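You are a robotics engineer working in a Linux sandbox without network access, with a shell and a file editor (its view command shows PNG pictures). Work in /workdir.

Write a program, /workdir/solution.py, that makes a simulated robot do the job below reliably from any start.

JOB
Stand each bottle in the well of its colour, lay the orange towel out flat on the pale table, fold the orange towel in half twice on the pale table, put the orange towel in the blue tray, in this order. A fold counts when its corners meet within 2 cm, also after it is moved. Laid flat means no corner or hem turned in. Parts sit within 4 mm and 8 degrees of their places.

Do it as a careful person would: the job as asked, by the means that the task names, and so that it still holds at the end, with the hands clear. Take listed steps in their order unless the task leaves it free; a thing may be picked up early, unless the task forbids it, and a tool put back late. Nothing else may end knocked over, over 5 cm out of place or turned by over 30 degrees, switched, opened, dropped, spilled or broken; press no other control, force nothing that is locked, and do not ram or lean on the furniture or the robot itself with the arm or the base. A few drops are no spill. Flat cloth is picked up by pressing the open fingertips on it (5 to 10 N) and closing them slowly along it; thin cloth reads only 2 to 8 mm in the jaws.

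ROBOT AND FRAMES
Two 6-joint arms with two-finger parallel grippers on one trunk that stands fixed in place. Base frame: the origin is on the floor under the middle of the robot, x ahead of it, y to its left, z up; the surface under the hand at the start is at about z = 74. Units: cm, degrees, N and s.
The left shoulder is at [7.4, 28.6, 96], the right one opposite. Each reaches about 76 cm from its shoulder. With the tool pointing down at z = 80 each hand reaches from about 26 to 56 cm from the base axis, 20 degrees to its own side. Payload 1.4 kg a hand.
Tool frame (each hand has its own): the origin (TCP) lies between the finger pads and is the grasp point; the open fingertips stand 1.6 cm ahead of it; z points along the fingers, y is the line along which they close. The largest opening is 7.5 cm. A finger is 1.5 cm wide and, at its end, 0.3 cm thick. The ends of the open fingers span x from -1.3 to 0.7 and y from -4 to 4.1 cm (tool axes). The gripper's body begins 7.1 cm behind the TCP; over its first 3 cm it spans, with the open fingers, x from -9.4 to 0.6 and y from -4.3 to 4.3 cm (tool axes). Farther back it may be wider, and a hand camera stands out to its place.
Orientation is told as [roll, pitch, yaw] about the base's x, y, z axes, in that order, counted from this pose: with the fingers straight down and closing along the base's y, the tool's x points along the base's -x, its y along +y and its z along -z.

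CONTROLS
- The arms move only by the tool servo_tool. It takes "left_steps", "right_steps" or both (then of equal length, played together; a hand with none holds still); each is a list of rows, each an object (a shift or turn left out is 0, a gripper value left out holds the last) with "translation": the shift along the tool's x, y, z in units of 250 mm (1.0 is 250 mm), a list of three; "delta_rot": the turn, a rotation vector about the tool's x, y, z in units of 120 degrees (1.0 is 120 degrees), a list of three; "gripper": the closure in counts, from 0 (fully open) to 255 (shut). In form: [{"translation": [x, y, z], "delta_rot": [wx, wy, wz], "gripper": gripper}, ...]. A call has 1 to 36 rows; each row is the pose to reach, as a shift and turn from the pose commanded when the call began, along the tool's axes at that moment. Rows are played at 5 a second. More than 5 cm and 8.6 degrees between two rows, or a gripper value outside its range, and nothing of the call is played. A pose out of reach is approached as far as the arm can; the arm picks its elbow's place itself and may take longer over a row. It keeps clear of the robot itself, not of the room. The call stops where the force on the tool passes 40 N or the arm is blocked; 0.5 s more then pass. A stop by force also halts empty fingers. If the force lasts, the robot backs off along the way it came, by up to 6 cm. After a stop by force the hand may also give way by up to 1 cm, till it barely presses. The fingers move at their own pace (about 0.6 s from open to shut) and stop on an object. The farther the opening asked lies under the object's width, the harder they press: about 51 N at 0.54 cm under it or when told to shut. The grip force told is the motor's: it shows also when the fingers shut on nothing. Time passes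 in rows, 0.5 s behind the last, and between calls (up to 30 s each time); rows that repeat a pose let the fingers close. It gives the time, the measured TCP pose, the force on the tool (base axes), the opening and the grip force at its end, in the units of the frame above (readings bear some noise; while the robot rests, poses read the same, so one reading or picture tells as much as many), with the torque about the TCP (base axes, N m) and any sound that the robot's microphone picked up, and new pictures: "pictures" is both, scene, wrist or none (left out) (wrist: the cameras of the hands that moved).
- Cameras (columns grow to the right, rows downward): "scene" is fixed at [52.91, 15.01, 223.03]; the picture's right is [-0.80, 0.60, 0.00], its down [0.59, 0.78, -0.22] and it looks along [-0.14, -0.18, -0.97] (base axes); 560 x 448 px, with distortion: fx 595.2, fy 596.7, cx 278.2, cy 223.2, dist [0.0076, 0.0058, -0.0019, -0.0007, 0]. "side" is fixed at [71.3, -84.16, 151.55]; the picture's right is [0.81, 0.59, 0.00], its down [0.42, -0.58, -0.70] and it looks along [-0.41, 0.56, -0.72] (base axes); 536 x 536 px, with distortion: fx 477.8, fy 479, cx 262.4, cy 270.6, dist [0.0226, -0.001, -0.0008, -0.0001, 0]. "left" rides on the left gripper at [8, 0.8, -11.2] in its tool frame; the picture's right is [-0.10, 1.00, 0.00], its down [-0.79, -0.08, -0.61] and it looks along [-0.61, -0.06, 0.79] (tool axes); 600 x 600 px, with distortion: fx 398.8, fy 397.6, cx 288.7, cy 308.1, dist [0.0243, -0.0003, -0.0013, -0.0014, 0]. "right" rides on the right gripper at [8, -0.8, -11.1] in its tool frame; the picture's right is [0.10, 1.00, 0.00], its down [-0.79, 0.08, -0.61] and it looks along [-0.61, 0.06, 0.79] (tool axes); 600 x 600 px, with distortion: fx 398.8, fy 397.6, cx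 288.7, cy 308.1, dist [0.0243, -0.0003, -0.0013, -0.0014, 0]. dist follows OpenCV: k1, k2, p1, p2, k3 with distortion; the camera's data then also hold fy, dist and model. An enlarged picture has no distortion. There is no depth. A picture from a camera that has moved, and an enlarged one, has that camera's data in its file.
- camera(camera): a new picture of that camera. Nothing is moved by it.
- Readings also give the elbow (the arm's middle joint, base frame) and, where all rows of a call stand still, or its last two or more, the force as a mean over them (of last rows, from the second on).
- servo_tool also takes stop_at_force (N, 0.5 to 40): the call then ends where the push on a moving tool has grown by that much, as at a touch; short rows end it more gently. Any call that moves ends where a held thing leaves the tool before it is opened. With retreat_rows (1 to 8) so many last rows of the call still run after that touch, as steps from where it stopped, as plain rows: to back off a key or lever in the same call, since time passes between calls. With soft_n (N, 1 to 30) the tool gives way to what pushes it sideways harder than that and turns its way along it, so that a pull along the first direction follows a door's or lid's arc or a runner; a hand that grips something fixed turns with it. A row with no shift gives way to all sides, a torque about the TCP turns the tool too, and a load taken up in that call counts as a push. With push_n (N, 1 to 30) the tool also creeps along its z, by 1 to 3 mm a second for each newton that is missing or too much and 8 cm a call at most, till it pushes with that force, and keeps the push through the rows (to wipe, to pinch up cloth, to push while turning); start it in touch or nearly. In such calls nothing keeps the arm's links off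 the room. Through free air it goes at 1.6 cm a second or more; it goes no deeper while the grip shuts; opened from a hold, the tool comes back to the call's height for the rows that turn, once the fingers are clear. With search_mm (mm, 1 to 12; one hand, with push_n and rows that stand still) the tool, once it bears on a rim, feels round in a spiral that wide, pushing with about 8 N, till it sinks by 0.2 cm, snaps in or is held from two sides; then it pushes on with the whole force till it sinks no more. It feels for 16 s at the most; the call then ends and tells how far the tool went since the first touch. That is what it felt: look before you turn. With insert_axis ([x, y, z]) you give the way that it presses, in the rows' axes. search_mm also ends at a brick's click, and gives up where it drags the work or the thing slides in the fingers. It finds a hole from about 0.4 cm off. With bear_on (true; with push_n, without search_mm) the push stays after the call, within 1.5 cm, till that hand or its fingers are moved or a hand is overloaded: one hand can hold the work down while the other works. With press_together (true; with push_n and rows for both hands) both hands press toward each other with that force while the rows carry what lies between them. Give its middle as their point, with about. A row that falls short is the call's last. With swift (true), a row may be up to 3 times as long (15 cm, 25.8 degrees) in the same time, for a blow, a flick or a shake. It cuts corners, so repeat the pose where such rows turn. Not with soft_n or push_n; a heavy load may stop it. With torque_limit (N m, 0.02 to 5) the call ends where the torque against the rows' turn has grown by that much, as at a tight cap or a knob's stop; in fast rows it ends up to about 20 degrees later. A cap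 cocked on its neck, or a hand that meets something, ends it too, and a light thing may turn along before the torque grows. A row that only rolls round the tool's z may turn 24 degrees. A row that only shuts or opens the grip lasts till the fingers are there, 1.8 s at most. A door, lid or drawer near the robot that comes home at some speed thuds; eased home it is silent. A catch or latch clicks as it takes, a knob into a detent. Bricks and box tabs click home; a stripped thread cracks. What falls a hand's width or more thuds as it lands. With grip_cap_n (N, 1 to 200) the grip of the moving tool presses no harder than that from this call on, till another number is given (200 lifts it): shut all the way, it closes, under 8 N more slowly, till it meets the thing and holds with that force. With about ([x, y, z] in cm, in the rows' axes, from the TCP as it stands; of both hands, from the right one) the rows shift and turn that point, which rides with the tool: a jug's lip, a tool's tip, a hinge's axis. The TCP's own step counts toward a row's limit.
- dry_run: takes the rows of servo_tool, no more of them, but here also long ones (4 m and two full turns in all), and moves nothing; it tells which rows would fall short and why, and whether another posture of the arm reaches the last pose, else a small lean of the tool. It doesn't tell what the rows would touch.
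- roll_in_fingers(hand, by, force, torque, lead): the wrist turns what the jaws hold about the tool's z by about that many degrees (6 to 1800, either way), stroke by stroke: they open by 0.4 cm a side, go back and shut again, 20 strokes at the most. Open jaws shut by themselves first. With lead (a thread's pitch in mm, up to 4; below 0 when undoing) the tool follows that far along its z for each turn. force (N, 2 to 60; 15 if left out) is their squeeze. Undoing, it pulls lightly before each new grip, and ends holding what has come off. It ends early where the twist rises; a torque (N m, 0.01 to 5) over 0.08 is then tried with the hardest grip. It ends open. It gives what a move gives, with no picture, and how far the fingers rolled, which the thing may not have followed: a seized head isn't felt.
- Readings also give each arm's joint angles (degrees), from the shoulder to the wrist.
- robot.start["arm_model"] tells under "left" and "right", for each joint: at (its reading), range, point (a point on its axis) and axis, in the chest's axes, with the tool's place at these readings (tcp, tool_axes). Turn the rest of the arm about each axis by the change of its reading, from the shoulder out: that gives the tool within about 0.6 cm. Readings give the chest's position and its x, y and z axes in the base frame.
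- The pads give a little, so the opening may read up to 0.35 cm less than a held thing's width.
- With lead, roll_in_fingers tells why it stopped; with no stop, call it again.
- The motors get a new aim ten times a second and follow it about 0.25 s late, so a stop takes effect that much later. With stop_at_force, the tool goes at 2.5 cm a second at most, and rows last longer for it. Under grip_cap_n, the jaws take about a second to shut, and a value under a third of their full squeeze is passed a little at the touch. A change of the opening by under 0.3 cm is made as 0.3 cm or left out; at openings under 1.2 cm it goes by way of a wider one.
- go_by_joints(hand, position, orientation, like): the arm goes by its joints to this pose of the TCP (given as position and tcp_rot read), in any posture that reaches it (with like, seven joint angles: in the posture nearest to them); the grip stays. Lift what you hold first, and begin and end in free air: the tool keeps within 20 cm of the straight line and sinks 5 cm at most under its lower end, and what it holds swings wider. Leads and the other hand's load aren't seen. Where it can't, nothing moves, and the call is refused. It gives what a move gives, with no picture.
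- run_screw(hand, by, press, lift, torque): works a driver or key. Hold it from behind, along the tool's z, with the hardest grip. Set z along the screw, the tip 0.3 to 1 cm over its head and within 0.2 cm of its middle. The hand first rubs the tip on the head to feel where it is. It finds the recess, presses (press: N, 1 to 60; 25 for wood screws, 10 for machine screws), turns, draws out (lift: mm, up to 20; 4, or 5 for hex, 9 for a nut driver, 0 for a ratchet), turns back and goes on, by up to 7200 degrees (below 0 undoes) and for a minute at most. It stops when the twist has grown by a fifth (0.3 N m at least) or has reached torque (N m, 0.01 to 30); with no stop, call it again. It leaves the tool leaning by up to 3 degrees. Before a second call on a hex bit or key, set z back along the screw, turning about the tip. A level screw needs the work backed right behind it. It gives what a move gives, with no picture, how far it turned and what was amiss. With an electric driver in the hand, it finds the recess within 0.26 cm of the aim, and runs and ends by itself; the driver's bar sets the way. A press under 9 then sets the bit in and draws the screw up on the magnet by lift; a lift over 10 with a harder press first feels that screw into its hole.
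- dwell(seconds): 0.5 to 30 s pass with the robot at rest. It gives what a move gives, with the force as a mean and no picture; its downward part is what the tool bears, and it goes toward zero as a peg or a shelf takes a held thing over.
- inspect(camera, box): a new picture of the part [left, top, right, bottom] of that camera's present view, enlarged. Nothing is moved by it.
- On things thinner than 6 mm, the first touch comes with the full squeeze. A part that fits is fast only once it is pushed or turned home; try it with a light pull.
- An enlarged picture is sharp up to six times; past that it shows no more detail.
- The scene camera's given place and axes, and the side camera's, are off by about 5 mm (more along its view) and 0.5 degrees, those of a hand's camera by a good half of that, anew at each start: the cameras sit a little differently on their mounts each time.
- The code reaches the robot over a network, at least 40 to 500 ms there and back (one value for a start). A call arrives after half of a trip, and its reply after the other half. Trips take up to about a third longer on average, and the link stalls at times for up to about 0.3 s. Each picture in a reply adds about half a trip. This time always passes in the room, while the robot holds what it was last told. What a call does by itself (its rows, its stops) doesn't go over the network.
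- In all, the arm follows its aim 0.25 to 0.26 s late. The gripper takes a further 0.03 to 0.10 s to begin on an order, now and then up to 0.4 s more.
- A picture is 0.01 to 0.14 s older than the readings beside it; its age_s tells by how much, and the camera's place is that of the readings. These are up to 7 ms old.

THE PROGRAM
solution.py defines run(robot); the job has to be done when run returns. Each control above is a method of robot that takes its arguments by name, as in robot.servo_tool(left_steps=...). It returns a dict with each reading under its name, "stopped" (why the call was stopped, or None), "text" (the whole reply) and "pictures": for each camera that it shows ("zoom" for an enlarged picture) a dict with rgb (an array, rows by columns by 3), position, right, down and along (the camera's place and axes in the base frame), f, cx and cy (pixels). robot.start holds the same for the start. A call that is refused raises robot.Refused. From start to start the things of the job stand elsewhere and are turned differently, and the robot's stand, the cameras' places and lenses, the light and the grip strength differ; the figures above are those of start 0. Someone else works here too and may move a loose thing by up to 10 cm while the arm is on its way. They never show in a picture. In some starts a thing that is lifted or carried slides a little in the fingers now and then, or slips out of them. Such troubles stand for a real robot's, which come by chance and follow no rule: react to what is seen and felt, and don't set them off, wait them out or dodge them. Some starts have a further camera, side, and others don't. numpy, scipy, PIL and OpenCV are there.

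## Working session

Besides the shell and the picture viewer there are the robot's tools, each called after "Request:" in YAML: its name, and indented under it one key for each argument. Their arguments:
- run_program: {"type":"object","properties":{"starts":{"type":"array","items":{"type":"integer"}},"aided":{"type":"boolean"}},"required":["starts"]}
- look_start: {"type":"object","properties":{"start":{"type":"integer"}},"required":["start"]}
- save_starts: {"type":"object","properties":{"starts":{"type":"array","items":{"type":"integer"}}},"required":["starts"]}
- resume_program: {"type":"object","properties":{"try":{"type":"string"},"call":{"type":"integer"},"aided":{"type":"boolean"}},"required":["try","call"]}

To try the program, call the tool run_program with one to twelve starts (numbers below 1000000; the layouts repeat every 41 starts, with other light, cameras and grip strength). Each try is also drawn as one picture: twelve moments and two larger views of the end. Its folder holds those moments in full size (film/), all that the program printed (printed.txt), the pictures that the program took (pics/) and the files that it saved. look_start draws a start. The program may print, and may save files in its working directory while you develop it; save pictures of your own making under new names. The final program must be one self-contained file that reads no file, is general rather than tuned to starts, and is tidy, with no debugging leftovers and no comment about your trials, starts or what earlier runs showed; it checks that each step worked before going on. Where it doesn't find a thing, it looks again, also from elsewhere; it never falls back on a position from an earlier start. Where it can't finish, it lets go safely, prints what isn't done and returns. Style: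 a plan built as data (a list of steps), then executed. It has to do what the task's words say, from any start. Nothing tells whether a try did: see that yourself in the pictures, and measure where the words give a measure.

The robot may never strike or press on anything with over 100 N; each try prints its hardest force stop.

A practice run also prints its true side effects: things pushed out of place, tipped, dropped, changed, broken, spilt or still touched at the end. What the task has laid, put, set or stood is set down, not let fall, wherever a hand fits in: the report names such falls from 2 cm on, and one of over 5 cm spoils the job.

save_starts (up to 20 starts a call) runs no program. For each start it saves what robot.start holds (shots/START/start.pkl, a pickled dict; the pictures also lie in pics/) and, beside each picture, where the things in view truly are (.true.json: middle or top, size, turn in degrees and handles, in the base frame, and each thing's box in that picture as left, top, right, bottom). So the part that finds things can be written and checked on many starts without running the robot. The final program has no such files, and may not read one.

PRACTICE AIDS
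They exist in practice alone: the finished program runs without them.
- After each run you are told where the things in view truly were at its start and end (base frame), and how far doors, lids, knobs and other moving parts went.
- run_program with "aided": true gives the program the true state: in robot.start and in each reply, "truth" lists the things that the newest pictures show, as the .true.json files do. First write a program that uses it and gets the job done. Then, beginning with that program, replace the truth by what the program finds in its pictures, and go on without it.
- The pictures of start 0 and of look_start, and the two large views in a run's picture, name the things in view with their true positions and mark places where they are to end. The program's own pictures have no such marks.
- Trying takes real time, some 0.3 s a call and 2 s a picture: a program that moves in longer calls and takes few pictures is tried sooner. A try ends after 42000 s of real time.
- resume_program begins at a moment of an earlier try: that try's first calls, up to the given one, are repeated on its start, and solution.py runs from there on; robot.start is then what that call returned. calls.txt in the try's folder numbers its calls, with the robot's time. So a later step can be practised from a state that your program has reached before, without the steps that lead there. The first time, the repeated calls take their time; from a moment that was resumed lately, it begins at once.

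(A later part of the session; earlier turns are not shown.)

```bash
cd /workdir && cat dev/fake.py | cut -c1-220; head -12 dev/b1.py | cut -c1-200; tail -22 dev/b1.py | head -8 | cut -c1-200
```

```text
# offline stand-in for the robot: ideal servo, no physics
from sol import *
import sol,pickle
from common import load
class Fake:
    class Refused(Exception): pass
    def __init__(s,start): s.start=load(start);s.r={k:v for k,v in s.start.items() if k!='pictures'};s.t=0;s.hold=0.3
    def servo_tool(s,**k):
        for h in HANDS:
            st=k.get(h+'_steps')
            if not st: continue
            assert len(st)<=36
            p=np.array(s.r[h+'_position'],float);R=turn('xyz',s.r[h+'_tcp_rot'])@FINGERS_DOWN;lp,lR=p,R
            for row in st:
                q,Q=p+R@np.array(row['translation'])*25,R@turn_by(np.array(row['delta_rot'])*120)
                assert norm(q-lp)<5 and norm(turn_vector(lR.T@Q))<8.6,(norm(q-lp),norm(turn_vector(lR.T@Q)))
                j=inverse(h,Pose(q,Q));sl=np.minimum(j-JOINT_RANGE[:,0],JOINT_RANGE[:,1]-j).min();cl=clearance(h,Pose(q,Q),[],4.)
                if sl<-.5 or cl<-.2: print('  !!',h,q,j,'slack %.1f clear %.1f'%(sl,cl))
                lp,lR=q,Q
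                if 'gripper' in row: s.r[h+'_grip_width']=max(s.hold,7.5*(1-row['gripper']/255))
            s.r[h+'_position']=lp;s.r[h+'_tcp_rot']=Rotation.from_matrix(lR@FINGERS_DOWN).as_euler('xyz',degrees=True);n=len(st)
        s.t+=n/5+.5
        return dict(s.r,stopped=None,text='',time=s.t)
# offline: bottle plans from truth on all saved starts
import sys,time; sys.path.insert(0,'/workdir/dev')
from fake import *
import common
def true_room(s):
    T=common.truth(s);room=Room();h=T['white bottle holder']
    room.holder=Holder(frame(np.array(h['centre'])+1.4*UP,h['yaw']),dict(zip(COLOURS,WELLS)))
    b=T['small project board'];room.board=frame(at_height(b['centre'],74),b['yaw'])
    v=View.of(load(s)['pictures']['scene']);v.balance=WOOD/wood_grain(v)[2];room.wall=find_wall(v)
    t=T.get('blue tray') or T.get('towel tray')
    if t: room.tray=frame(at_height(t.get('centre',t.get('top')),74),t['yaw']+90)
    for c in COLOURS:
        if t['centre'][2]>77: room.bottles[c]=frame(at_height(t['centre'],74.9),0)
        else:
            d=t['yaw']+90
            if heading(d)@(np.array(t['centre'])-b['centre'])<0: d+=180
            room.bottles[c]=lying_pose(at_height(t['centre'],74),d)
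    return room
if __name__=='__main__':
    for s in map(int,sys.argv[1:]) if sys.argv[1:] else range(30):
```

```bash
cd /workdir && cat > dev/w1.py <<'E'
# offline: towel motions with ideal perception
import sys,time,os; sys.path.insert(0,'/workdir/dev');os.chdir('/tmp')
from b1 import *
from v import views
def sheet(pose,l,w):
    r=placed(pose,rectangle(l,w));P=np.vstack([np.linspace(a,b,int(norm(a-b)*4),endpoint=False) for a,b in zip(r,np.roll(r,-1,0))]);return Outline(P,np.ones(len(P),bool))
v=[v for v in views('006_start7') if v.n==26][0];heap=find_towel(v,lambda P:P[:,0]<0)
S={}
sol.survey_towel=lambda rig,room,h=0:(raise_hands(rig,room.obstacles()),clear_view(rig,WORK_AREA.points(),room.obstacles()))
sol.sight_corner=lambda rig,hand,p,h:p
sol.find_far_edge=lambda o,near,w:Pose(placed(near,[30,0,0]),near.R)
sol.find_towel=lambda *a:None
Rig.look=lambda s,p:None
sol.PICS=False
for s in map(int,sys.argv[1:]) if sys.argv[1:] else range(30):
    room=true_room(s);room.bottles={c:room.over_well(c,-WELL_DEPTH) for c in COLOURS};F=Fake(s);rig=Rig(F)
    gap,lane=plan_lane(room.obstacles());out=[];t0=time.time()
    def do(n,f):
        try: sol.survey_towel(rig,room);f()
        except Trouble as e: out.append((n,str(e)))
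    room.towel=heap._replace(points=heap.points-heap.points.mean(0)+at_height(common.truth(s)['orange towel']['centre'],74))
    do('shake',lambda:shake_out(rig,room,lane))
    do('draw',lambda:draw_out(rig,room,lane,placed(lane,[[4,14.9,0],[4,-14.9,0]])))
    room.towel=sheet(Pose(placed(lane,[22.4,0,0]),lane.R),44.8,29.8);do('fold1',lambda:fold_towel(rig,room,1))
    mid=Pose(placed(lane,[17,0,0]),lane.R)
    do('turn',lambda:slide_towel(rig,room,shifted(mid,[2,0,0]),Pose(mid.p,mid.R@turn('z',90)),1.2))
    room.towel=sheet(mid,29.8,22.6);do('fold2',lambda:fold_towel(rig,room,2))
    g=frame(placed(lane,[17,-2,0]),-30)
    do('turn2',lambda:slide_towel(rig,room,Pose(placed(lane,[24.5,0,0]),lane.R@turn('z',180)),g,2.4))
    do('put',lambda:put_in_tray(rig,room,Pose(placed(g,[-7.5,0,0]),g.R)))
    print(s,'gap %.1f'%gap,lane.p[:2],bearing(lane.R[:,0]).round(),out,'%.0fs sim %.0fs cpu'%(F.t,time.time()-t0),flush=True)
E
timeout 550 python3 dev/w1.py 22 0 3 4 6 8 9 23 26 27 2>&1 | cut -c1-230 | tail -40
```

```text
Traceback (most recent call last):
  File "/workdir/dev/w1.py", line 22, in <module>
    do('shake',lambda:shake_out(rig,room,lane))
    ~~^^^^^^^^^^^^^^^^^^^^^^^^^^^^^^^^^^^^^^^^^
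  File "/workdir/dev/w1.py", line 19, in do
    try: sol.survey_towel(rig,room);f()
                                    ~^^
  File "/workdir/dev/w1.py", line 22, in <lambda>
    do('shake',lambda:shake_out(rig,room,lane))
                      ~~~~~~~~~^^^^^^^^^^^^^^^
  File "/workdir/dev/sol.py", line 1791, in shake_out
    dbg_hold(rig)  #dbg
    ^^^^^^^^
NameError: name 'dbg_hold' is not defined. Did you mean: 'dbg_move'?
```

```bash
cd /workdir && cat dev/build.py | cut -c1-260
```

```text
import sys,glob,re
src=''.join(open(f).read() for f in sorted(glob.glob('/workdir/src/p[0-9]*.py')))
if sys.argv[1:]==['final']:
    src=''.join(l for l in src.splitlines(True) if not l.rstrip().endswith('#dbg')).rstrip()+'\n'
else:
    open('/workdir/dev/sol.py','w').write(src+'\ndef dbg(*a):\n    if VERBOSE: print(*a)\nVERBOSE=False\ndef dbg_img(*a): pass\ndef dbg_view(*a): pass\ndef dbg_move(*a): pass\ndef truth(n): return None\ndef save_cal(r): pass\nnp.set_printoptions(precision=2,su
    src+=open('/workdir/src/dbg.py').read()
    for t in sys.argv[1:]: src+=open(f'/workdir/src/{t}.py').read()
compile(src,'solution.py','exec')
open('/workdir/solution.py','w').write(src);print(len(src.splitlines()),'lines')
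```

```bash
cd /workdir && sed -i 's/\\ndef dbg_move(\*a): pass/\\ndef dbg_move(*a): pass\\ndbg_hold=dbg_side=dbg_towel=dbg_move/' dev/build.py && python3 dev/build.py res t15 && timeout 550 python3 dev/w1.py 22 0 3 4 6 8 9 23 26 27 2>&1 | cut -c1-230 | tail -40
```

```text
2050 lines
Traceback (most recent call last):
  File "/workdir/dev/w1.py", line 26, in <module>
    do('turn',lambda:slide_towel(rig,room,shifted(mid,[2,0,0]),Pose(mid.p,mid.R@turn('z',90)),1.2))
    ~~^^^^^^^^^^^^^^^^^^^^^^^^^^^^^^^^^^^^^^^^^^^^^^^^^^^^^^^^^^^^^^^^^^^^^^^^^^^^^^^^^^^^^^^^^^^^^
  File "/workdir/dev/w1.py", line 19, in do
    try: sol.survey_towel(rig,room);f()
                                    ~^^
  File "/workdir/dev/w1.py", line 26, in <lambda>
    do('turn',lambda:slide_towel(rig,room,shifted(mid,[2,0,0]),Pose(mid.p,mid.R@turn('z',90)),1.2))
                     ~~~~~~~~~~~^^^^^^^^^^^^^^^^^^^^^^^^^^^^^^^^^^^^^^^^^^^^^^^^^^^^^^^^^^^^^^^^^^
  File "/workdir/dev/sol.py", line 1856, in slide_towel
    attitude(yaw[:, None] + shares * twist, lean[:, None]))
    ~~~~~~~~^^^^^^^^^^^^^^^^^^^^^^^^^^^^^^^^^^^^^^^^^^^^^^
  File "/workdir/dev/sol.py", line 79, in attitude
    return (turn_by(yaw[..., None] * UP) @ turn_by(np.stack([side, -lean, 0 * yaw], -1))
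            ~~~~~~~^^^^^^^^^^^^^^^^^^^^^
  File "/workdir/dev/sol.py", line 43, in turn_by
    return Rotation.from_rotvec(vector, degrees=True).as_matrix()
           ~~~~~~~~~~~~~~~~~~~~^^^^^^^^^^^^^^^^^^^^^^
  File "scipy/spatial/transform/_rotation.pyx", line 1280, in scipy.spatial.transform._rotation.Rotation.from_rotvec
ValueError: Expected `rot_vec` to have shape (3,) or (N, 3), got (252, 7, 3)
```

```bash
cd /workdir && python3 - <<'E'
p='/workdir/src/p1_base.py';s=open(p).read()
s=s.replace("""    return Rotation.from_rotvec(vector, degrees=True).as_matrix()
""","""    turns = Rotation.from_rotvec(np.reshape(vector, (-1, 3)), degrees=True)
    return turns.as_matrix().reshape(*np.shape(vector), 3)
""")
open(p,'w').write(s)
E
python3 dev/build.py res t15 && timeout 550 python3 dev/w1.py 22 0 3 4 6 8 9 23 26 27 2>&1 | cut -c1-230 | tail -40
```

```text
2051 lines
22 gap 5.7 [ 23. -13.] 0.0 [] 173s sim 4s cpu
0 gap 4.1 [ 23. -11.] 4.0 [] 184s sim 4s cpu
3 gap 4.0 [ 23.  -16.5] -4.0 [] 185s sim 3s cpu
4 gap 5.8 [ 23. -12.] 0.0 [] 187s sim 5s cpu
6 gap 2.9 [23.  -4.5] -4.0 [] 183s sim 6s cpu
8 gap 0.0 [23. -5.] 0.0 [('fold1', 'the cloth cannot be carried there')] 178s sim 5s cpu
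9 gap 5.8 [ 23.  -17.5] 0.0 [] 173s sim 5s cpu
23 gap 5.6 [ 23.  -19.5] -4.0 [] 170s sim 5s cpu
26 gap 3.1 [ 23.  -11.5] 0.0 [] 192s sim 6s cpu
27 gap 2.7 [23.  0.] -12.0 [] 192s sim 6s cpu
```

Request:
resume_program:
  try: "025_start22"
  call: 165
  aided: true

```text
start 22: the program ran to its end; ended at 368 s after 72 calls; force stops 1, the hardest at 40 N; side effects: none; picture: runs/032_start22/film.png
truly, at the start (base frame, cm): white bottle holder middle [39.7, 33.8, 76.3], turned 101.0 degrees; green treatment bottle middle [32.6, 8.0, 78.9], turned -40.0 degrees; blue treatment bottle middle [30.3, 32.9, 78.9], turned 127.0 degrees; yellow treatment bottle middle [30.7, 22.9, 78.9], turned 11.0 degrees; purple treatment bottle middle [42.0, 14.0, 78.9], turned -60.0 degrees; red treatment bottle middle [23.6, 14.7, 75.4], turned 90.0 degrees; orange towel middle [42.7, -13.0, 76.3], its own corners [[52.0, -13.4, 74.3], [46.7, -2.8, 74.3], [36.7, -0.6, 77.9], [33.2, -24.0, 74.3]], 27% lying open; pale table top [55.0, -29.2, 74.0], turned 90.0 degrees; towel tray top [44.6, -51.5, 74.4], turned -110.0 degrees; small project board middle [37.1, 20.6, 74.4], turned -90.0 degrees; blue tray middle [44.6, -51.5, 75.7], turned -110.0 degrees
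truly, at the end (base frame, cm): white bottle holder middle [39.7, 33.8, 76.3], turned 101.0 degrees; green treatment bottle middle [32.6, 8.0, 78.9], turned -40.0 degrees; blue treatment bottle middle [30.3, 32.9, 78.9], turned 127.0 degrees; yellow treatment bottle middle [30.7, 22.9, 78.9], turned 11.0 degrees; purple treatment bottle middle [42.0, 14.0, 78.9], turned -60.0 degrees; red treatment bottle middle [23.6, 14.7, 75.4], turned 90.0 degrees; orange towel middle [46.2, -51.0, 76.5], its own corners [[53.4, -57.7, 74.7], [47.0, -40.2, 74.7], [51.0, -59.4, 76.0], [53.2, -60.2, 75.2]], 23% lying open; pale table top [55.0, -29.2, 74.0], turned 90.0 degrees; towel tray top [44.6, -51.5, 74.4], turned -110.0 degrees; blue tray middle [44.6, -51.5, 75.7], turned -110.0 degrees
```

```bash
cd /workdir && cat > dev/s.py <<'E'
#!/usr/bin/env python3
# s.py run cols size first last [names]: views and side pictures in order; full scene views skipped
import sys,glob,os;sys.path.insert(0,'/workdir/dev');os.chdir('/tmp')
from v import *
import sol
def items(run,a,b,names=()):
    I=[]
    for v in views(run):
        if not a<=v.n<=b or (names and v.name not in names): continue
        if v.name=='scene':
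            c=v.point(np.array(v.rgb.shape[1::-1])/2,74);r=sol.norm(c-v.pose.p)*v.rgb.shape[0]/v.K[0,0]/2
            if r>42 and 'full' not in names: continue
            I.append((v.n,v.from_above(v.rgb,sol.Grid.around(c,r,r/250),74.6)[::-1,::-1],'top'))
        else: I.append((v.n,v.rgb[30:480,75:525],v.name[0]))
    for f in glob.glob(f'/workdir/runs/{run}/d*_side.jpg'):
        n=int(os.path.basename(f)[1:].split('_')[0])
        if a<=n<=b and (not names or 'side' in names): I.append((n,cv2.imread(f)[...,::-1],'side'))
    return sorted(I,key=lambda i:i[0])
if __name__=='__main__':
    a=sys.argv;I=[(r.split('start')[1]+':%d%s'%(n,k[0]),im) for r in a[1].split(',') for n,im,k in items(r,int(a[4]),int(a[5]),a[6:])]
    montage([i[1] for i in I],int(a[2]),'/workdir/viz/a.jpg',[i[0] for i in I],int(a[3]));print(len(I))
E
python3 dev/s.py 032_start22 7 250 9 999; grep -v "carry\|bottle" runs/032_start22/log.txt | sed 's/array//g;s/np.float64//g' | grep -v "w [5-7]\.[0-9]* *$" | cut -c1-200 | tail -62
```

```text
22
[5 252s]    mv l tip [ 8.27  3.91 97.87] err [-0.   -0.19 -0.16] 0.21 F [-0.3 -1.5  1.3] w 4.45   
[7 252s] holder fit 1944 1944 0.11 [ 0.    0.01 -0.01  0.    0.13 -0.07]
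[8 252s] tray 0.12 [ 43.01 -52.24  74.  ] 159.12
[9 252s] TOWEL area 713.4 at [ 32.51 -15.04] -0.77 sides [29.5  23.99 28.66 22.93] ragged 0.95 flaws [0.4, 0.8, 1.7, 0.4]
[9 252s]       TRUE [ 42.6 -29.3  74.3  42.9   0.3  74.3  45.2  -0.5  74.6  45.9 -29.4  74.3] top 75.9 open 0.54 gaps03,12,01,23 [ 3.3   2.44 29.6  28.91]
[10 264s]    mv l tip [ 22.06  27.3  143.3 ] err [ 0.05  0.11 -0.62] 0.35 F [-0.6 -1.  -0.8] w 4.45   
[13 272s]    mv r tip [ 39.35 -14.6   74.52] err [-0.59 -0.11 -0.72] 1.5 F [0.4 0.7 2.9] w 7.5 {'push_n': 3, 'insert_axis': [0.0, 0.0, 0.9999999999999999]}  
[16 277s] tray 0.12 [ 42.99 -52.28  74.  ] 158.91
[17 277s] TOWEL area 661.65 at [ 39.12 -15.17] -25.41 sides [22.73 28.06 23.67 27.33] ragged 0.97 flaws [0.2, 0.2, 0.7, 2.0]
[17 277s]       TRUE [ 56.1 -12.8  74.3  30.7  -0.2  74.3  32.5   1.6  74.6  57.6  -9.8  74.3] top 76.2 open 0.51 gaps03,12,01,23 [ 3.35  2.55 28.35 27.57]
[17 277s] TURNED
[17 277s] take edge 5.26 {'left': ((-151.0), ([-0.12, -0.21, -0.97])), 'right': ((101.0), ([ 0.02,  0.51, -0.86]))}
[19 283s] sight left [(([ 0.07, -0.29,  0.  ]), (1.6))]
[20 283s] sight right []
[20 283s] take edge 5.01 {'left': ((-151.0), ([-0.12, -0.21, -0.97])), 'right': ((101.0), ([ 0.02,  0.51, -0.86]))}
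[22 289s]    mv l tip [33.59 -2.93 74.62] err [0.09 0.32 0.08] 0.76 F [ 0.   0.8 12. ] w 0.29 {'push_n': 6, 'insert_axis': [0.20739333566259943, -0.12097944580318297, 0.9707481537535343]}  
[23 292s]    mv r tip [ 26.03 -17.65  74.76] err [-0.18  0.3  -0.01] 1.87 F [-3.7 -1.5 13.3] w 0.67 {'push_n': 6, 'insert_axis': [0.4987337541145094, 0.11637120929338554, 0.8589076691673228]}  
[24 293s]    mv l tip [33.86 -3.28 77.67] err [ 0.25 -0.27 -0.44] 0.47 F [ 0.6  0.4 -1.1] w 0.27   
[24 293s]    mv r tip [ 26.21 -18.04  77.88] err [ 0.21 -0.39 -0.37] 0.43 F [ 0.8 -0.5 -1.7] w 0.67   
[26 293s]       TRUE [ 56.2 -12.8  74.3  30.3  -0.8  74.8  34.9  -2.4  78.3  57.7  -9.9  74.3] top 80.3 open 0.49 gaps03,12,01,23 [ 3.26  4.87 28.54 24.  ]
[27 296s]    mv l tip [37.91 -4.21 82.59] err [-0.2  -0.59  0.07] 1.85 F [-3.7  1.4 -0.6] w 0.27   
[27 296s]    mv r tip [ 29.85 -20.95  82.76] err [0.15 0.39 0.29] 1.39 F [-1.3  0.5 -1.3] w 0.65   
[28 296s] far edge [27.97 -0.33  0.  ] 1.17 {'left': ([ 3.78, -2.64,  1.39]), 'right': ([3.68, 2.83, 1.36])}
[32 296s]       TRUE [ 56.2 -12.8  74.3  28.3  -5.7  74.6  38.9  -3.6  83.4  57.7  -9.9  74.3] top 85.4 open 0.44 gaps03,12,01,23 [ 3.26 10.81 28.79 19.83]
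[33 301s]    mv l tip [ 50.83 -10.68  77.59] err [-0.46 -0.42 -0.04] 2.03 F [ 2.4 -3.8 -1. ] w 0.27   
[33 301s]    mv r tip [ 43.89 -27.68  77.93] err [0.49 0.53 0.35] 1.93 F [-3.1  2.2  1. ] w 0.65   
[35 301s]       TRUE [ 56.1 -12.7  74.3  33.6 -18.5  74.3  51.5  -9.9  78.2  57.6  -9.7  74.3] top 80.6 open 0.31 gaps03,12,01,23 [ 3.35 19.86 23.24  6.1 ]
[36 303s]    mv l tip [53.13 -9.84 77.53] err [-0.15 -0.04 -0.05] 0.54 F [-3.8  3.   0.7] w 4.47   
[36 303s]    mv r tip [ 44.36 -29.98  77.87] err [ 0.02 -0.03  0.29] 0.27 F [-2.4 -0.4  0.3] w 4.45   
[37 304s]    mv l tip [54.5  -9.33 81.43] err [-0.22  0.16 -0.15] 0.51 F [-3.   3.4 -0.1] w 4.47   
[37 304s]    mv r tip [ 44.92 -31.13  81.69] err [-0.13  0.11  0.1 ] 0.15 F [ 0.6  0.4 -0.9] w 4.45   
[38 305s]    mv l tip [51.89 -9.4  88.03] err [0.16 0.1  0.03] 0.36 F [-3.5  3.4 -0.8] w 4.47   
[38 305s]    mv r tip [ 44.78 -31.22  88.29] err [-0.24  0.01  0.29] 0.16 F [ 0.4  0.1 -1. ] w 4.45   
[39 308s]    mv l tip [ 7.94  3.86 98.06] err [-0.32 -0.25  0.03] 0.43 F [ 1.6 -1.7  1.2] w 4.47   
[39 308s]    mv r tip [ 22.63 -49.71  98.18] err [-0.08  0.19  0.16] 0.34 F [ 2.1 -2.1  1.5] w 4.45   
[40 308s] tray 0.12 [ 42.99 -52.27  74.  ] 158.93
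[41 308s] TOWEL area 395.31 at [ 45.26 -18.31] -22.06 sides [23.3  13.28 23.47 14.17] ragged 4.91 flaws [1.3, 2.3, 3.4, 0.6, 17.3, 37.9]
[41 308s]       TRUE [ 56.1 -12.7  74.3  33.6 -18.6  74.3  57.1 -10.3  75.7  57.6  -9.6  74.3] top 79.1 open 0.31 gaps03,12,01,23 [ 3.44 24.92 23.26  0.86]
[41 308s] FOLD2
[42 315s]    mv l tip [ 22.47  27.38 144.  ] err [0.42 0.17 0.11] 0.91 F [ 0.9 -1.1 -1.6] w 4.47   
[45 325s]    mv r tip [ 39.82 -18.05  75.2 ] err [-0.12 -1.45 -1.24] 4.26 F [ 1.5 -0.7  6.3] w 7.46 {'push_n': 3, 'insert_axis': [0.0, 0.0, 1.0]}  
[48 331s] tray 0.12 [ 42.99 -52.28  74.  ] 158.91
[49 331s] TOWEL area 382.93 at [ 45.19 -16.09] 39.39 sides [22.37 14.02 24.06 14.23] ragged 4.04 flaws [10.6, 24.9, 40.9, 0.7, 1.7, 0.4, 0.6]
[49 331s]       TRUE [ 46.1  -4.8  74.3  41.8 -27.7  74.3  44.5  -2.7  75.8  44.1  -2.   74.3] top 78.9 open 0.31 gaps03,12,01,23 [ 3.44 25.15 23.3   0.81]
[49 331s] TURNED2
[49 331s] put 0.4 129.88 [ 0.34  0.02 -0.94]
[52 343s]    mv r tip [ 44.28 -18.08  74.78] err [ 0.79 -0.03  0.5 ] 2.62 F [-4.8 -1.8  9.7] w 1.34 {'push_n': 6, 'insert_axis': [-0.20521208599540125, 0.2736161146605349, 0.9396926207859083]}  
[53 344s]    mv r tip [ 43.77 -17.76  77.41] err [-0.43  0.29 -0.85] 0.81 F [-0.1  0.8 -0.6] w 1.26   
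[55 344s]       TRUE [ 50.   -4.1  74.3  44.7 -23.1  74.5  49.   -2.1  75.7  48.5  -1.1  74.3] top 80.8 open 0.25 gaps03,12,01,23 [ 3.35 21.44 19.73  1.12]
[56 347s]    mv r tip [ 47.2  -13.83  93.9 ] err [-0.17  0.31 -0.09] 0.39 F [-3.1 -1.2 -1.8] w 1.26   
[58 347s]       TRUE [ 42.8  -9.3  79.1  47.5 -19.3  91.4  44.5  -7.1  82.1  43.2  -7.6  79.1] top 97.5 open 0.12 gaps03,12,01,23 [ 1.75 12.56 11.05  1.39]
[59 352s]    mv r tip [ 41.38 -56.55  94.49] err [ 0.03 -0.06  0.52] 2.34 F [ 1.2 -0.4 -0.3] w 1.18   
[60 352s]       TRUE [ 51.1 -53.7  80.4  40.6 -51.5  90.4  51.1 -56.7  82.7  52.  -55.2  80.2] top 98.3 open 0.11 gaps03,12,01,23 [ 1.75 11.72 10.73  1.75]
[61 356s]    mv r tip [ 44.88 -49.75  77.53] err [0.97 0.2  0.37] 2.52 F [-5.1  1.   3. ] w 1.18   
[63 356s]       TRUE [ 51.9 -56.5  74.7  45.  -42.4  74.7  49.6 -58.4  76.1  51.9 -58.9  75.2] top 81.7 open 0.19 gaps03,12,01,23 [ 2.4  16.65 15.7   2.35]
[68 363s]    mv r tip [ 53.94 -49.4   88.33] err [ 3.83 -1.08  0.56] 9.14 F [-24.2   5.6 -11.3] w 5.46   ['stops so far: 1, the hardest at 40 N']
[70 367s]    mv r tip [ 21.09 -49.66 103.52] err [-1.48  0.3   5.35] 8.54 F [ 0.3 -0.6  1.5] w 5.46   ['stops so far: 1, the hardest at 40 N']
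[71 367s] tray 0.13 [ 42.99 -52.26  74.  ] 159.01
[72 367s] TOWEL area 283.79 at [ 44.01 -52.85] -49.96 sides [16.73 12.6  14.66 16.82] ragged 4.43 flaws [28.0, 62.8, 6.8, 36.0, 43.0, 9.6, 4.7, 33.6, 21.9]
[72 367s]       TRUE [ 53.4 -57.7  74.7  47.  -40.2  74.7  51.  -59.4  76.   53.2 -60.2  75.2] top 80.3 open 0.23 gaps03,12,01,23 [ 2.51 19.61 18.63  2.34]
```

View /workdir/viz/a.jpg

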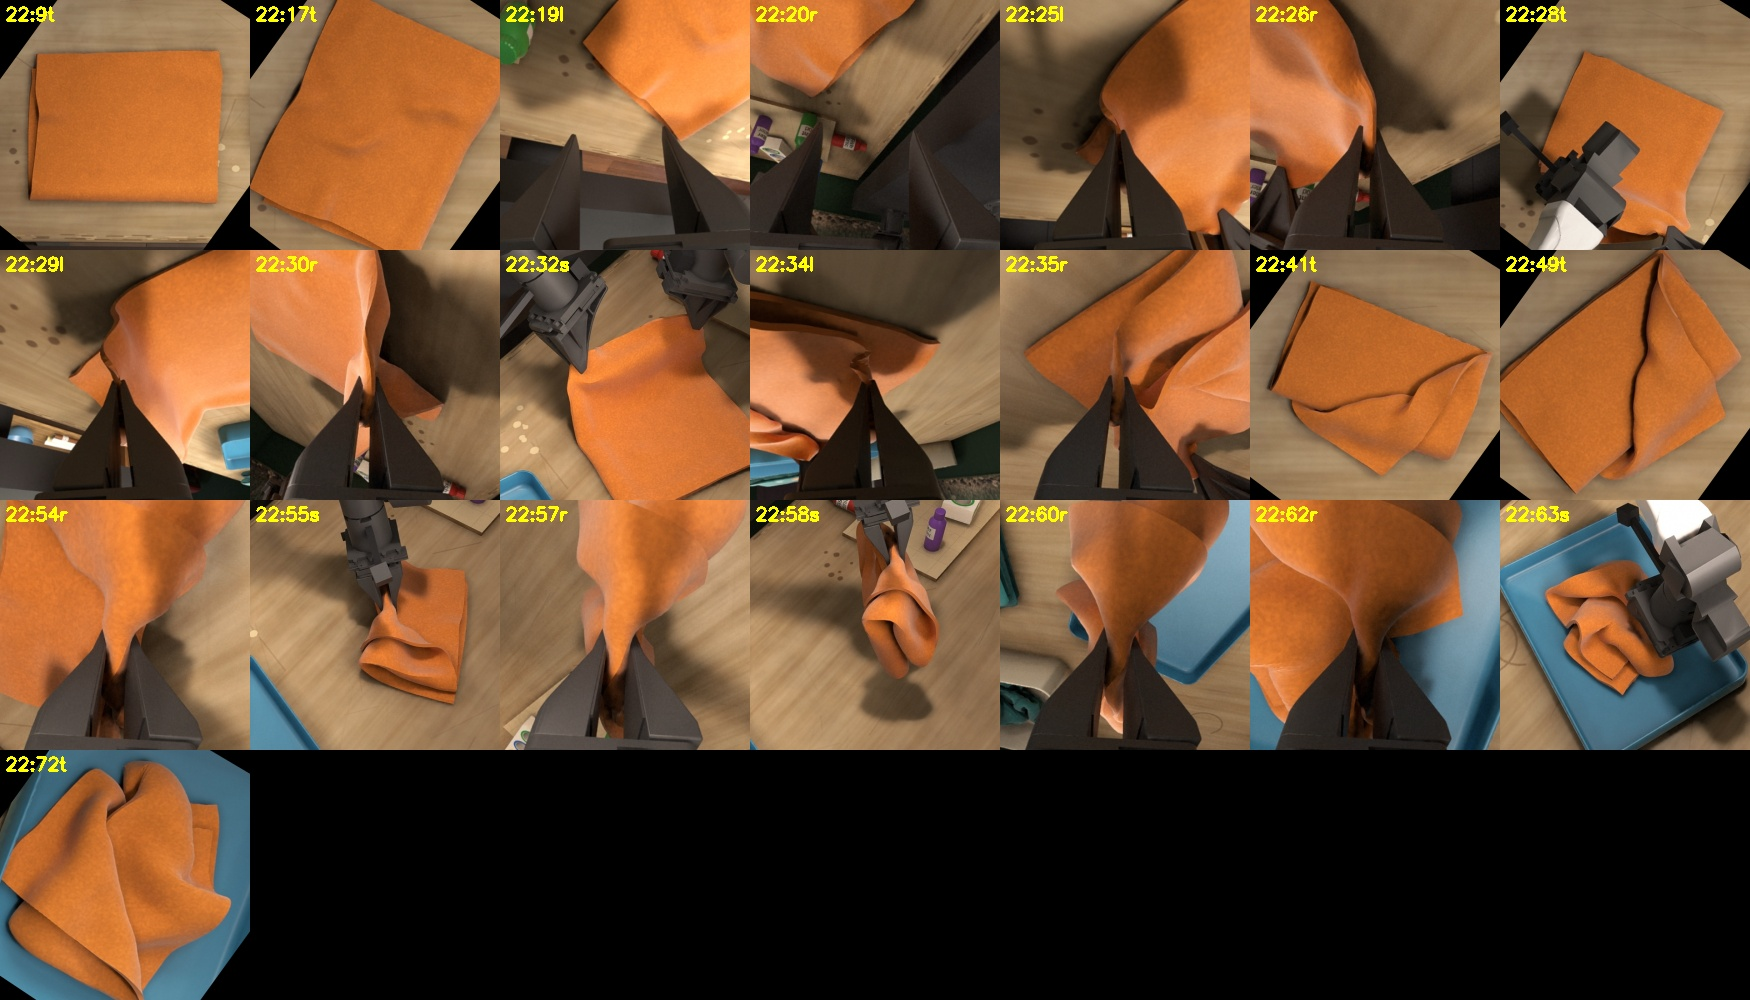

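```bash
cd /workdir && grep "^\[6[0-9]" runs/032_start22/log.txt | grep -v TRUE | sed 's/array//g' | cut -c1-420; grep "^\[1[1-3] " runs/032_start22/log.txt | cut -c1-150; ls runs/032_start22/film | tr '\n' ' '
```

```text
[60 352s]   carry [('r', ([ 41.37, -56.47,  86.  ]), ([ -0., -15.,   0.]))] 0.39
[60 352s]   carry [('r', ([ 42.81, -52.74,  80.  ]), ([ -0., -15.,   0.]))] 0.58
[60 352s]   carry [('r', ([ 43.88, -49.94,  77.2 ]), ([0., 0., 0.]))] 0.47
[61 356s]    mv r tip [ 44.88 -49.75  77.53] err [0.97 0.2  0.37] 2.52 F [-5.1  1.   3. ] w 1.18   
[64 358s]    mv r tip [ 46.85 -47.87  76.52] err [ 1.08 -0.42 -0.93] 2.77 F [-6.7  1.  -1. ] w 5.46   
[66 360s]    mv r tip [ 52.94 -48.14  77.45] err [ 5.46 -1.6  -3.3 ] 13.24 F [-11.    2.2  -3. ] w 5.46   
[68 363s]    mv r tip [ 53.94 -49.4   88.33] err [ 3.83 -1.08  0.56] 9.14 F [-24.2   5.6 -11.3] w 5.46   ['stops so far: 1, the hardest at 40 N']
[11 267s]    mv r tip [ 32.83 -15.01  89.19] err [0.35 0.03 0.3 ] 0.35 F [0.8 0.2 1.5] w 7.5   
[12 268s]    mv r tip [ 32.49 -14.94  75.04] err [ 0.01  0.11 -0.15] 0.26 F [-0.5 -0.9  1.1] w 7.5   
[13 272s]    mv r tip [ 39.35 -14.6   74.52] err [-0.59 -0.11 -0.72] 1.5 F [0.4 0.7 2.9] w 7.5 {'push_n': 3, 'insert_axis': [0.0, 0.0, 0.9999999999999
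00_0s.png 01_29s.png 02_54s.png 03_84s.png 04_120s.png 05_146s.png 06_186s.png 07_219s.png 08_252s.png 09_292s.png 10_325s.png 11_368s.png 
```

```bash
cd /workdir && python3 - <<'E'
import sys,os;sys.path.insert(0,'/workdir/dev');os.chdir('/tmp')
from sol import *
from v import views
from common import montage
for v in views('032_start22'):
    if v.n in(60,62):
        P=v.tools['right'];q=inverse('right',P);print(v.n,q,[x for x in skeleton('right',q)[:3]],P.R[:,2])
I=[cv2.imread('/workdir/runs/032_start22/film.png')[...,::-1]]
print(I[0].shape)
montage([I[0][I[0].shape[0]//2:]],1,'/workdir/viz/a.jpg',None,1200)
E
tail -12 runs/032_start22/calls.txt | cut -c1-250
```

```text
60 [-30.1   41.76  52.73  77.92 -10.78  25.45] [array([ 22.94, -39.82, 115.69]), array([ 44.48, -52.31, 119.75]), array([ 50.73, -55.93, 113.25])] [ 0.02 -0.23 -0.97]
62 [-21.04  72.26  37.57  80.8  -14.85  -2.76] [array([ 31.33, -39.75, 104.04]), array([ 54.74, -48.75, 101.38]), array([ 59.25, -50.49,  92.94])] [-0.26 -0.18 -0.95]
(1000, 1280, 3)
226 356.0 s servo_tool
227 356.1 s camera
228 356.4 s inspect
229 358.1 s servo_tool
230 359.4 s servo_tool
231 360.3 s dwell
232 361.6 s servo_tool
233 363.0 s dwell
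234 365.5 s servo_tool
235 367.0 s dwell
236 367.1 s camera
237 367.7 s inspect
```

View /workdir/viz/a.jpg

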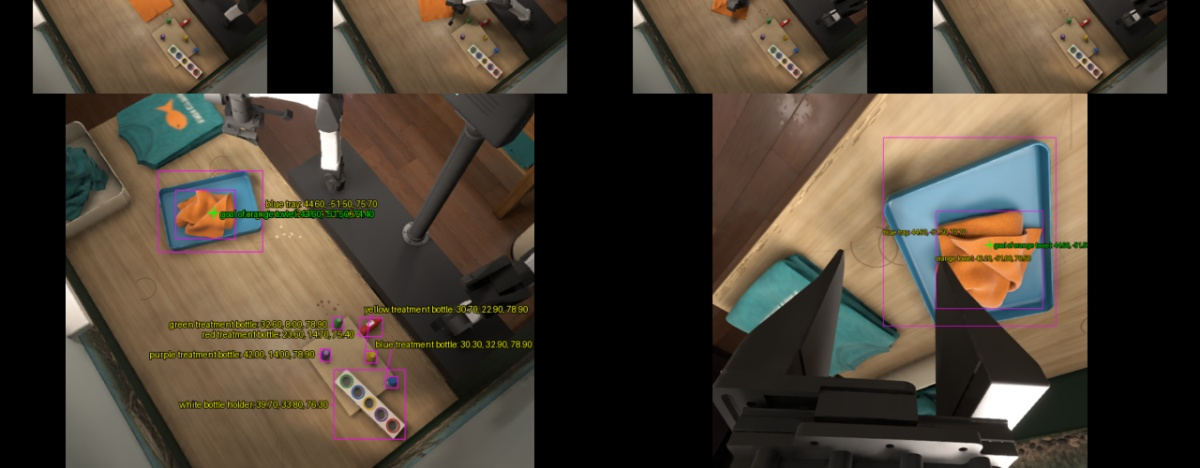

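```bash
cd /workdir && cat > src/t16.py <<'E'
def run(robot):
    rig=Rig(robot)
    for a in rig.arms.values(): a.errors=np.zeros(16)
    arm=rig.arms['right'];print([(j['range']) for j in robot.start['arm_model']['right']['joints']] if 'joints' in robot.start['arm_model']['right'] else robot.start['arm_model']['right'])
    def show(goal):
        r=_S['last'];print('goal q',inverse('right',goal),'read',np.array(r['right_joint angles']),'err',arm.read.p-goal.p,'%.1f'%norm(turn_vector(goal.R.T@arm.read.R)),arm.force,[l for l in r['text'].split('\n') if 'reach' in l or 'stop' in l])
    def to(goal):
        rows=rig.commands({'right':[goal]},10)['right']
        for k in range(0,len(rows),36):
            rig.call('servo_tool',right_steps=rig.steps('right',rows[k:k+36]));arm.told=rows[k:k+36][-1]
        show(goal)
    to(forward('right',[-21,40,70,80,-15,0]))
    for e in (55,45,38,34,30,26,22):
        g=forward('right',[-21,62+(38-e)/2,e,78+(38-e)/2,-15,0]);to(g)
        rig.call('dwell',seconds=1);show(g)
    to(forward('right',[-21,40,70,80,-15,0]))
    for p in (84,86,88,90):
        to(forward('right',[-21,60,40,p,-15,0]))
    to(forward('right',[-21,40,70,80,-15,0]))
E
python3 dev/build.py t16
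```

```text
2045 lines
```

Request:
run_program:
  starts: [22]

```text
start 22: the program ran to its end; ended at 30 s after 21 calls; force stops 1, the hardest at 40 N; side effects: none; picture: runs/033_start22/film.png
truly, at the start (base frame, cm): white bottle holder middle [39.7, 33.8, 76.3], turned 101.0 degrees; green treatment bottle middle [32.6, 8.0, 78.9], turned -40.0 degrees; blue treatment bottle middle [30.3, 32.9, 78.9], turned 127.0 degrees; yellow treatment bottle middle [30.7, 22.9, 78.9], turned 11.0 degrees; purple treatment bottle middle [42.0, 14.0, 78.9], turned -60.0 degrees; red treatment bottle middle [23.6, 14.7, 75.4], turned 90.0 degrees; orange towel middle [42.7, -13.0, 76.3], its own corners [[52.0, -13.4, 74.3], [46.7, -2.8, 74.3], [36.7, -0.6, 77.9], [33.2, -24.0, 74.3]], 27% lying open; pale table top [55.0, -29.2, 74.0], turned 90.0 degrees; towel tray top [44.6, -51.5, 74.4], turned -110.0 degrees; small project board middle [37.1, 20.6, 74.4], turned -90.0 degrees; blue tray middle [44.6, -51.5, 75.7], turned -110.0 degrees
truly, at the end (base frame, cm): white bottle holder middle [39.7, 33.8, 76.3], turned 101.0 degrees; green treatment bottle middle [32.6, 8.0, 78.9], turned -40.0 degrees; blue treatment bottle middle [30.3, 32.9, 78.9], turned 127.0 degrees; yellow treatment bottle middle [30.7, 22.9, 78.9], turned 11.0 degrees; purple treatment bottle middle [42.0, 14.0, 78.9], turned -60.0 degrees; red treatment bottle middle [23.6, 14.7, 75.4], turned 90.0 degrees; orange towel middle [42.7, -13.0, 76.3], its own corners [[52.0, -13.4, 74.3], [46.7, -2.8, 74.3], [36.7, -0.6, 77.9], [33.2, -24.0, 74.3]], 27% lying open; pale table top [55.0, -29.2, 74.0], turned 90.0 degrees; towel tray top [44.6, -51.5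, 74.4], turned -110.0 degrees; blue tray middle [44.6, -51.5, 75.7], turned -110.0 degrees; small project board middle [37.1, 20.6, 74.4], turned -90.0 degrees
 62.  38.  78. -15.  -0.] read [-20.9  62.3   0.   37.5  77.9 105.    0.1] err [ 0.22  0.06 -0.09] 0.3 [-3.4  1.3 -0.1] []
goal q [-21.  64.  34.  80. -15.  -0.] read [-20.9  64.2   0.   34.1  77.9 105.    0.1] err [ 0.78 -0.16 -0.34] 1.7 [-4.4  1.3 -0.6] []
goal q [-21.  64.  34.  80. -15.  -0.] read [-20.9  64.2   0.   33.8  77.9 105.    0.1] err [ 0.89 -0.19 -0.23] 2.0 [-4.1  1.2 -1.4] []
goal q [-21.  66.  30.  82. -15.   0.] read [-20.9  65.9   0.   30.5  76.6 105.    0.1] err [ 1.98 -0.67 -0.38] 5.0 [-5.5  1.3 -1.4] []
goal q [-21.  66.  30.  82. -15.   0.] read [-21.   66.2   0.   29.8  76.3 105.    0. ] err [ 2.27 -0.83 -0.34] 5.7 [-5.2  1.4 -1.9] []
goal q [-21.  68.  26.  84. -15.  -0.] read [-21.   68.    0.   25.5  73.8 105.    0. ] err [ 4.11 -1.57 -0.05] 10.7 [-6.6  3.  -1. ] []
goal q [-21.  68.  26.  84. -15.  -0.] read [-21.   68.3   0.   26.4  73.7 105.    0. ] err [ 3.79 -1.44 -0.74] 9.5 [-25.4  10.4  -8. ] []
goal q [-21.  70.  22.  86. -15.  -0.] read [-20.9  68.2   0.   28.3  71.6 104.9   0. ] err [ 3.87 -1.4  -1.48] 9.8 [ 4.9 -2.2 -0.9] ['stops so far: 1, the hardest at 40 N', 'stopped in row 1 (right hand): the force on the tool passed its limit at 40 N (the readings are from after the stop); the commanded pose is now the measured one']
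goal q [-21.  70.  22.  86. -15.  -0.] read [-20.9  68.    0.   28.6  72.1 104.9   0. ] err [ 3.66 -1.3  -1.46] 9.3 [ 5.7 -2.1 -0.1] ['stops so far: 1, the hardest at 40 N']
goal q [-21.  40.  70.  80. -15.  -0.] read [-21.   40.1   0.   74.7  66.3 104.9   0. ] err [ 3.05 -1.11 -3.16] 8.8 [ 3.4 -2.6 -0.3] ['stops so far: 1, the hardest at 40 N']
goal q [-21.  60.  40.  84. -15.   0.] read [-21.1  59.2   0.   44.3  71.1 105.   -0.3] err [ 3.43 -1.4  -1.89] 9.3 [-4.9  2.5  0.4] ['stops so far: 1, the hardest at 40 N']
goal q [-21.  60.  40.  86. -15.  -0.] read [-21.   59.2   0.   44.   73.2 105.   -0.3] err [ 3.48 -1.41 -1.9 ] 9.5 [ 3.6 -0.5  1. ] ['stops so far: 1, the hardest at 40 N']
goal q [-21.  60.  40.  88. -15.   0.] read [-21.   59.3   0.   44.3  74.8 105.   -0.2] err [ 3.54 -1.35 -2.29] 9.6 [ 3.2 -1.  -0.1] ['stops so far: 1, the hardest at 40 N']
goal q [-21.  60.  40.  90. -15.   0.] read [-21.   59.4   0.   44.3  74.8 105.   -0.2] err [ 4.26 -1.63 -2.58] 11.5 [ 2.4 -0.9 -0.2] ['stops so far: 1, the hardest at 40 N']
goal q [-21.  40.  70.  80. -15.  -0.] read [-21.   39.5   0.   75.8  65.3 104.9  -0.1] err [ 2.96 -1.16 -3.27] 9.3 [ 3.8 -1.3 -0.6] ['stops so far: 1, the hardest at 40 N']
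```

```bash
cd /workdir && head -8 runs/033_start22/printed.txt | cut -c1-330; python3 - <<'E'
import re,glob,numpy as np
for f in sorted(glob.glob('/workdir/runs/0[23]*/log.txt')):
    for l in open(f):
        m=re.search(r'mv (\w) tip \[(.*?)\] err \[(.*?)\] ([\d.]+) F \[(.*?)\] w ([\d.]+)(.*)',l)
        if m and float(m[4])>4 and not m[7].strip(): print(f[14:25],l.strip()[:130])
E
```

```text
{'at': [16.55, 13.88, 0.0, 90.26, 75.52, 89.73, 16.43], 'range': [[-148.0, 173.0], [-88.0, 118.0], [0.0, 0.0], [2.0, 175.0], [-88.0, 88.0], [2.0, 178.0], [-118.0, 118.0]], 'point': [[6.0, -30.0, -4.09], [7.92, -29.43, 0.0], [7.92, -29.43, 0.0], [13.99, -27.62, 25.63], [38.16, -20.44, 25.46], [41.99, -19.3, 18.09], [38.22, -20.4,
goal q [-21.  40.  70.  80. -15.  -0.] read [-20.8  39.5   0.   71.   79.2 105.    0.2] err [ 0.01  0.15 -0.14] 0.4 [-2.9  1.1 -0.4] []
goal q [-21.   53.5  55.   69.5 -15.   -0. ] read [-20.8  53.3   0.   55.6  69.1 105.    0.1] err [ 0.02  0.18 -0.07] 0.1 [-6.2  2.  -0.8] []
goal q [-21.   53.5  55.   69.5 -15.   -0. ] read [-20.8  53.3   0.   55.5  69.1 105.    0.1] err [ 0.06  0.16 -0.1 ] 0.1 [-2.7  1.1 -0.4] []
goal q [-21.   58.5  45.   74.5 -15.   -0. ] read [-20.8  58.7   0.   45.2  74.2 105.    0.1] err [ 0.04  0.15 -0.28] 0.1 [-5.4  1.5 -0.9] []
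goal q [-21.   58.5  45.   74.5 -15.   -0. ] read [-20.8  58.7   0.   44.9  74.2 105.    0.1] err [ 0.17  0.1  -0.16] 0.2 [-3.3  2.  -0.9] []
goal q [-21.  62.  38.  78. -15.  -0.] read [-20.8  62.4   0.   38.   77.8 105.    0.1] err [ 0.11  0.14 -0.29] 0.1 [-3.9  1.8 -0.4] []
goal q [-21.  62.  38.  78. -15.  -0.] read [-20.9  62.3   0.   37.5  77.9 105.    0.1] err [ 0.22  0.06 -0.09] 0.3 [-3.4  1.3 -0.1] []
028_start22 [72 94s]    mv l tip [38.8  27.44 79.98] err [-0.56 -1.03 -1.01] 4.47 F [1.7 1.8 1. ] w 2.77
028_start22 [73 94s]    mv l tip [38.15 26.7  79.69] err [-0.89 -1.13 -1.09] 5.42 F [ 0.9  0.  -3. ] w 2.77
030_start15 [165 246s]    mv l tip [39.58 15.88 78.66] err [0.48 0.22 1.5 ] 4.82 F [-4.1 -0.6 16. ] w 2.74
030_start21 [81 120s]    mv r tip [48.82 -0.53 77.92] err [ 0.37 -0.16  1.56] 4.13 F [-3.7 -1.8 12.7] w 2.73
030_start7/ [56 100s]    mv l tip [21.73 -4.13 77.6 ] err [-0.4  -0.44  1.3 ] 4.5 F [ 0.8  2.  13.2] w 2.78
031_start20 [108 150s]    mv l tip [61.81 34.15 86.72] err [4.97 0.97 1.55] 13.95 F [-8.5 -1.7 -3.3] w 2.84
031_start20 [109 152s]    mv l tip [33.69 11.8  94.58] err [-3.93 -0.55  5.18] 14.88 F [ 4.6 -0.8 -0.6] w 2.81
032_start22 [66 360s]    mv r tip [ 52.94 -48.14  77.45] err [ 5.46 -1.6  -3.3 ] 13.24 F [-11.    2.2  -3. ] w 5.46
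```

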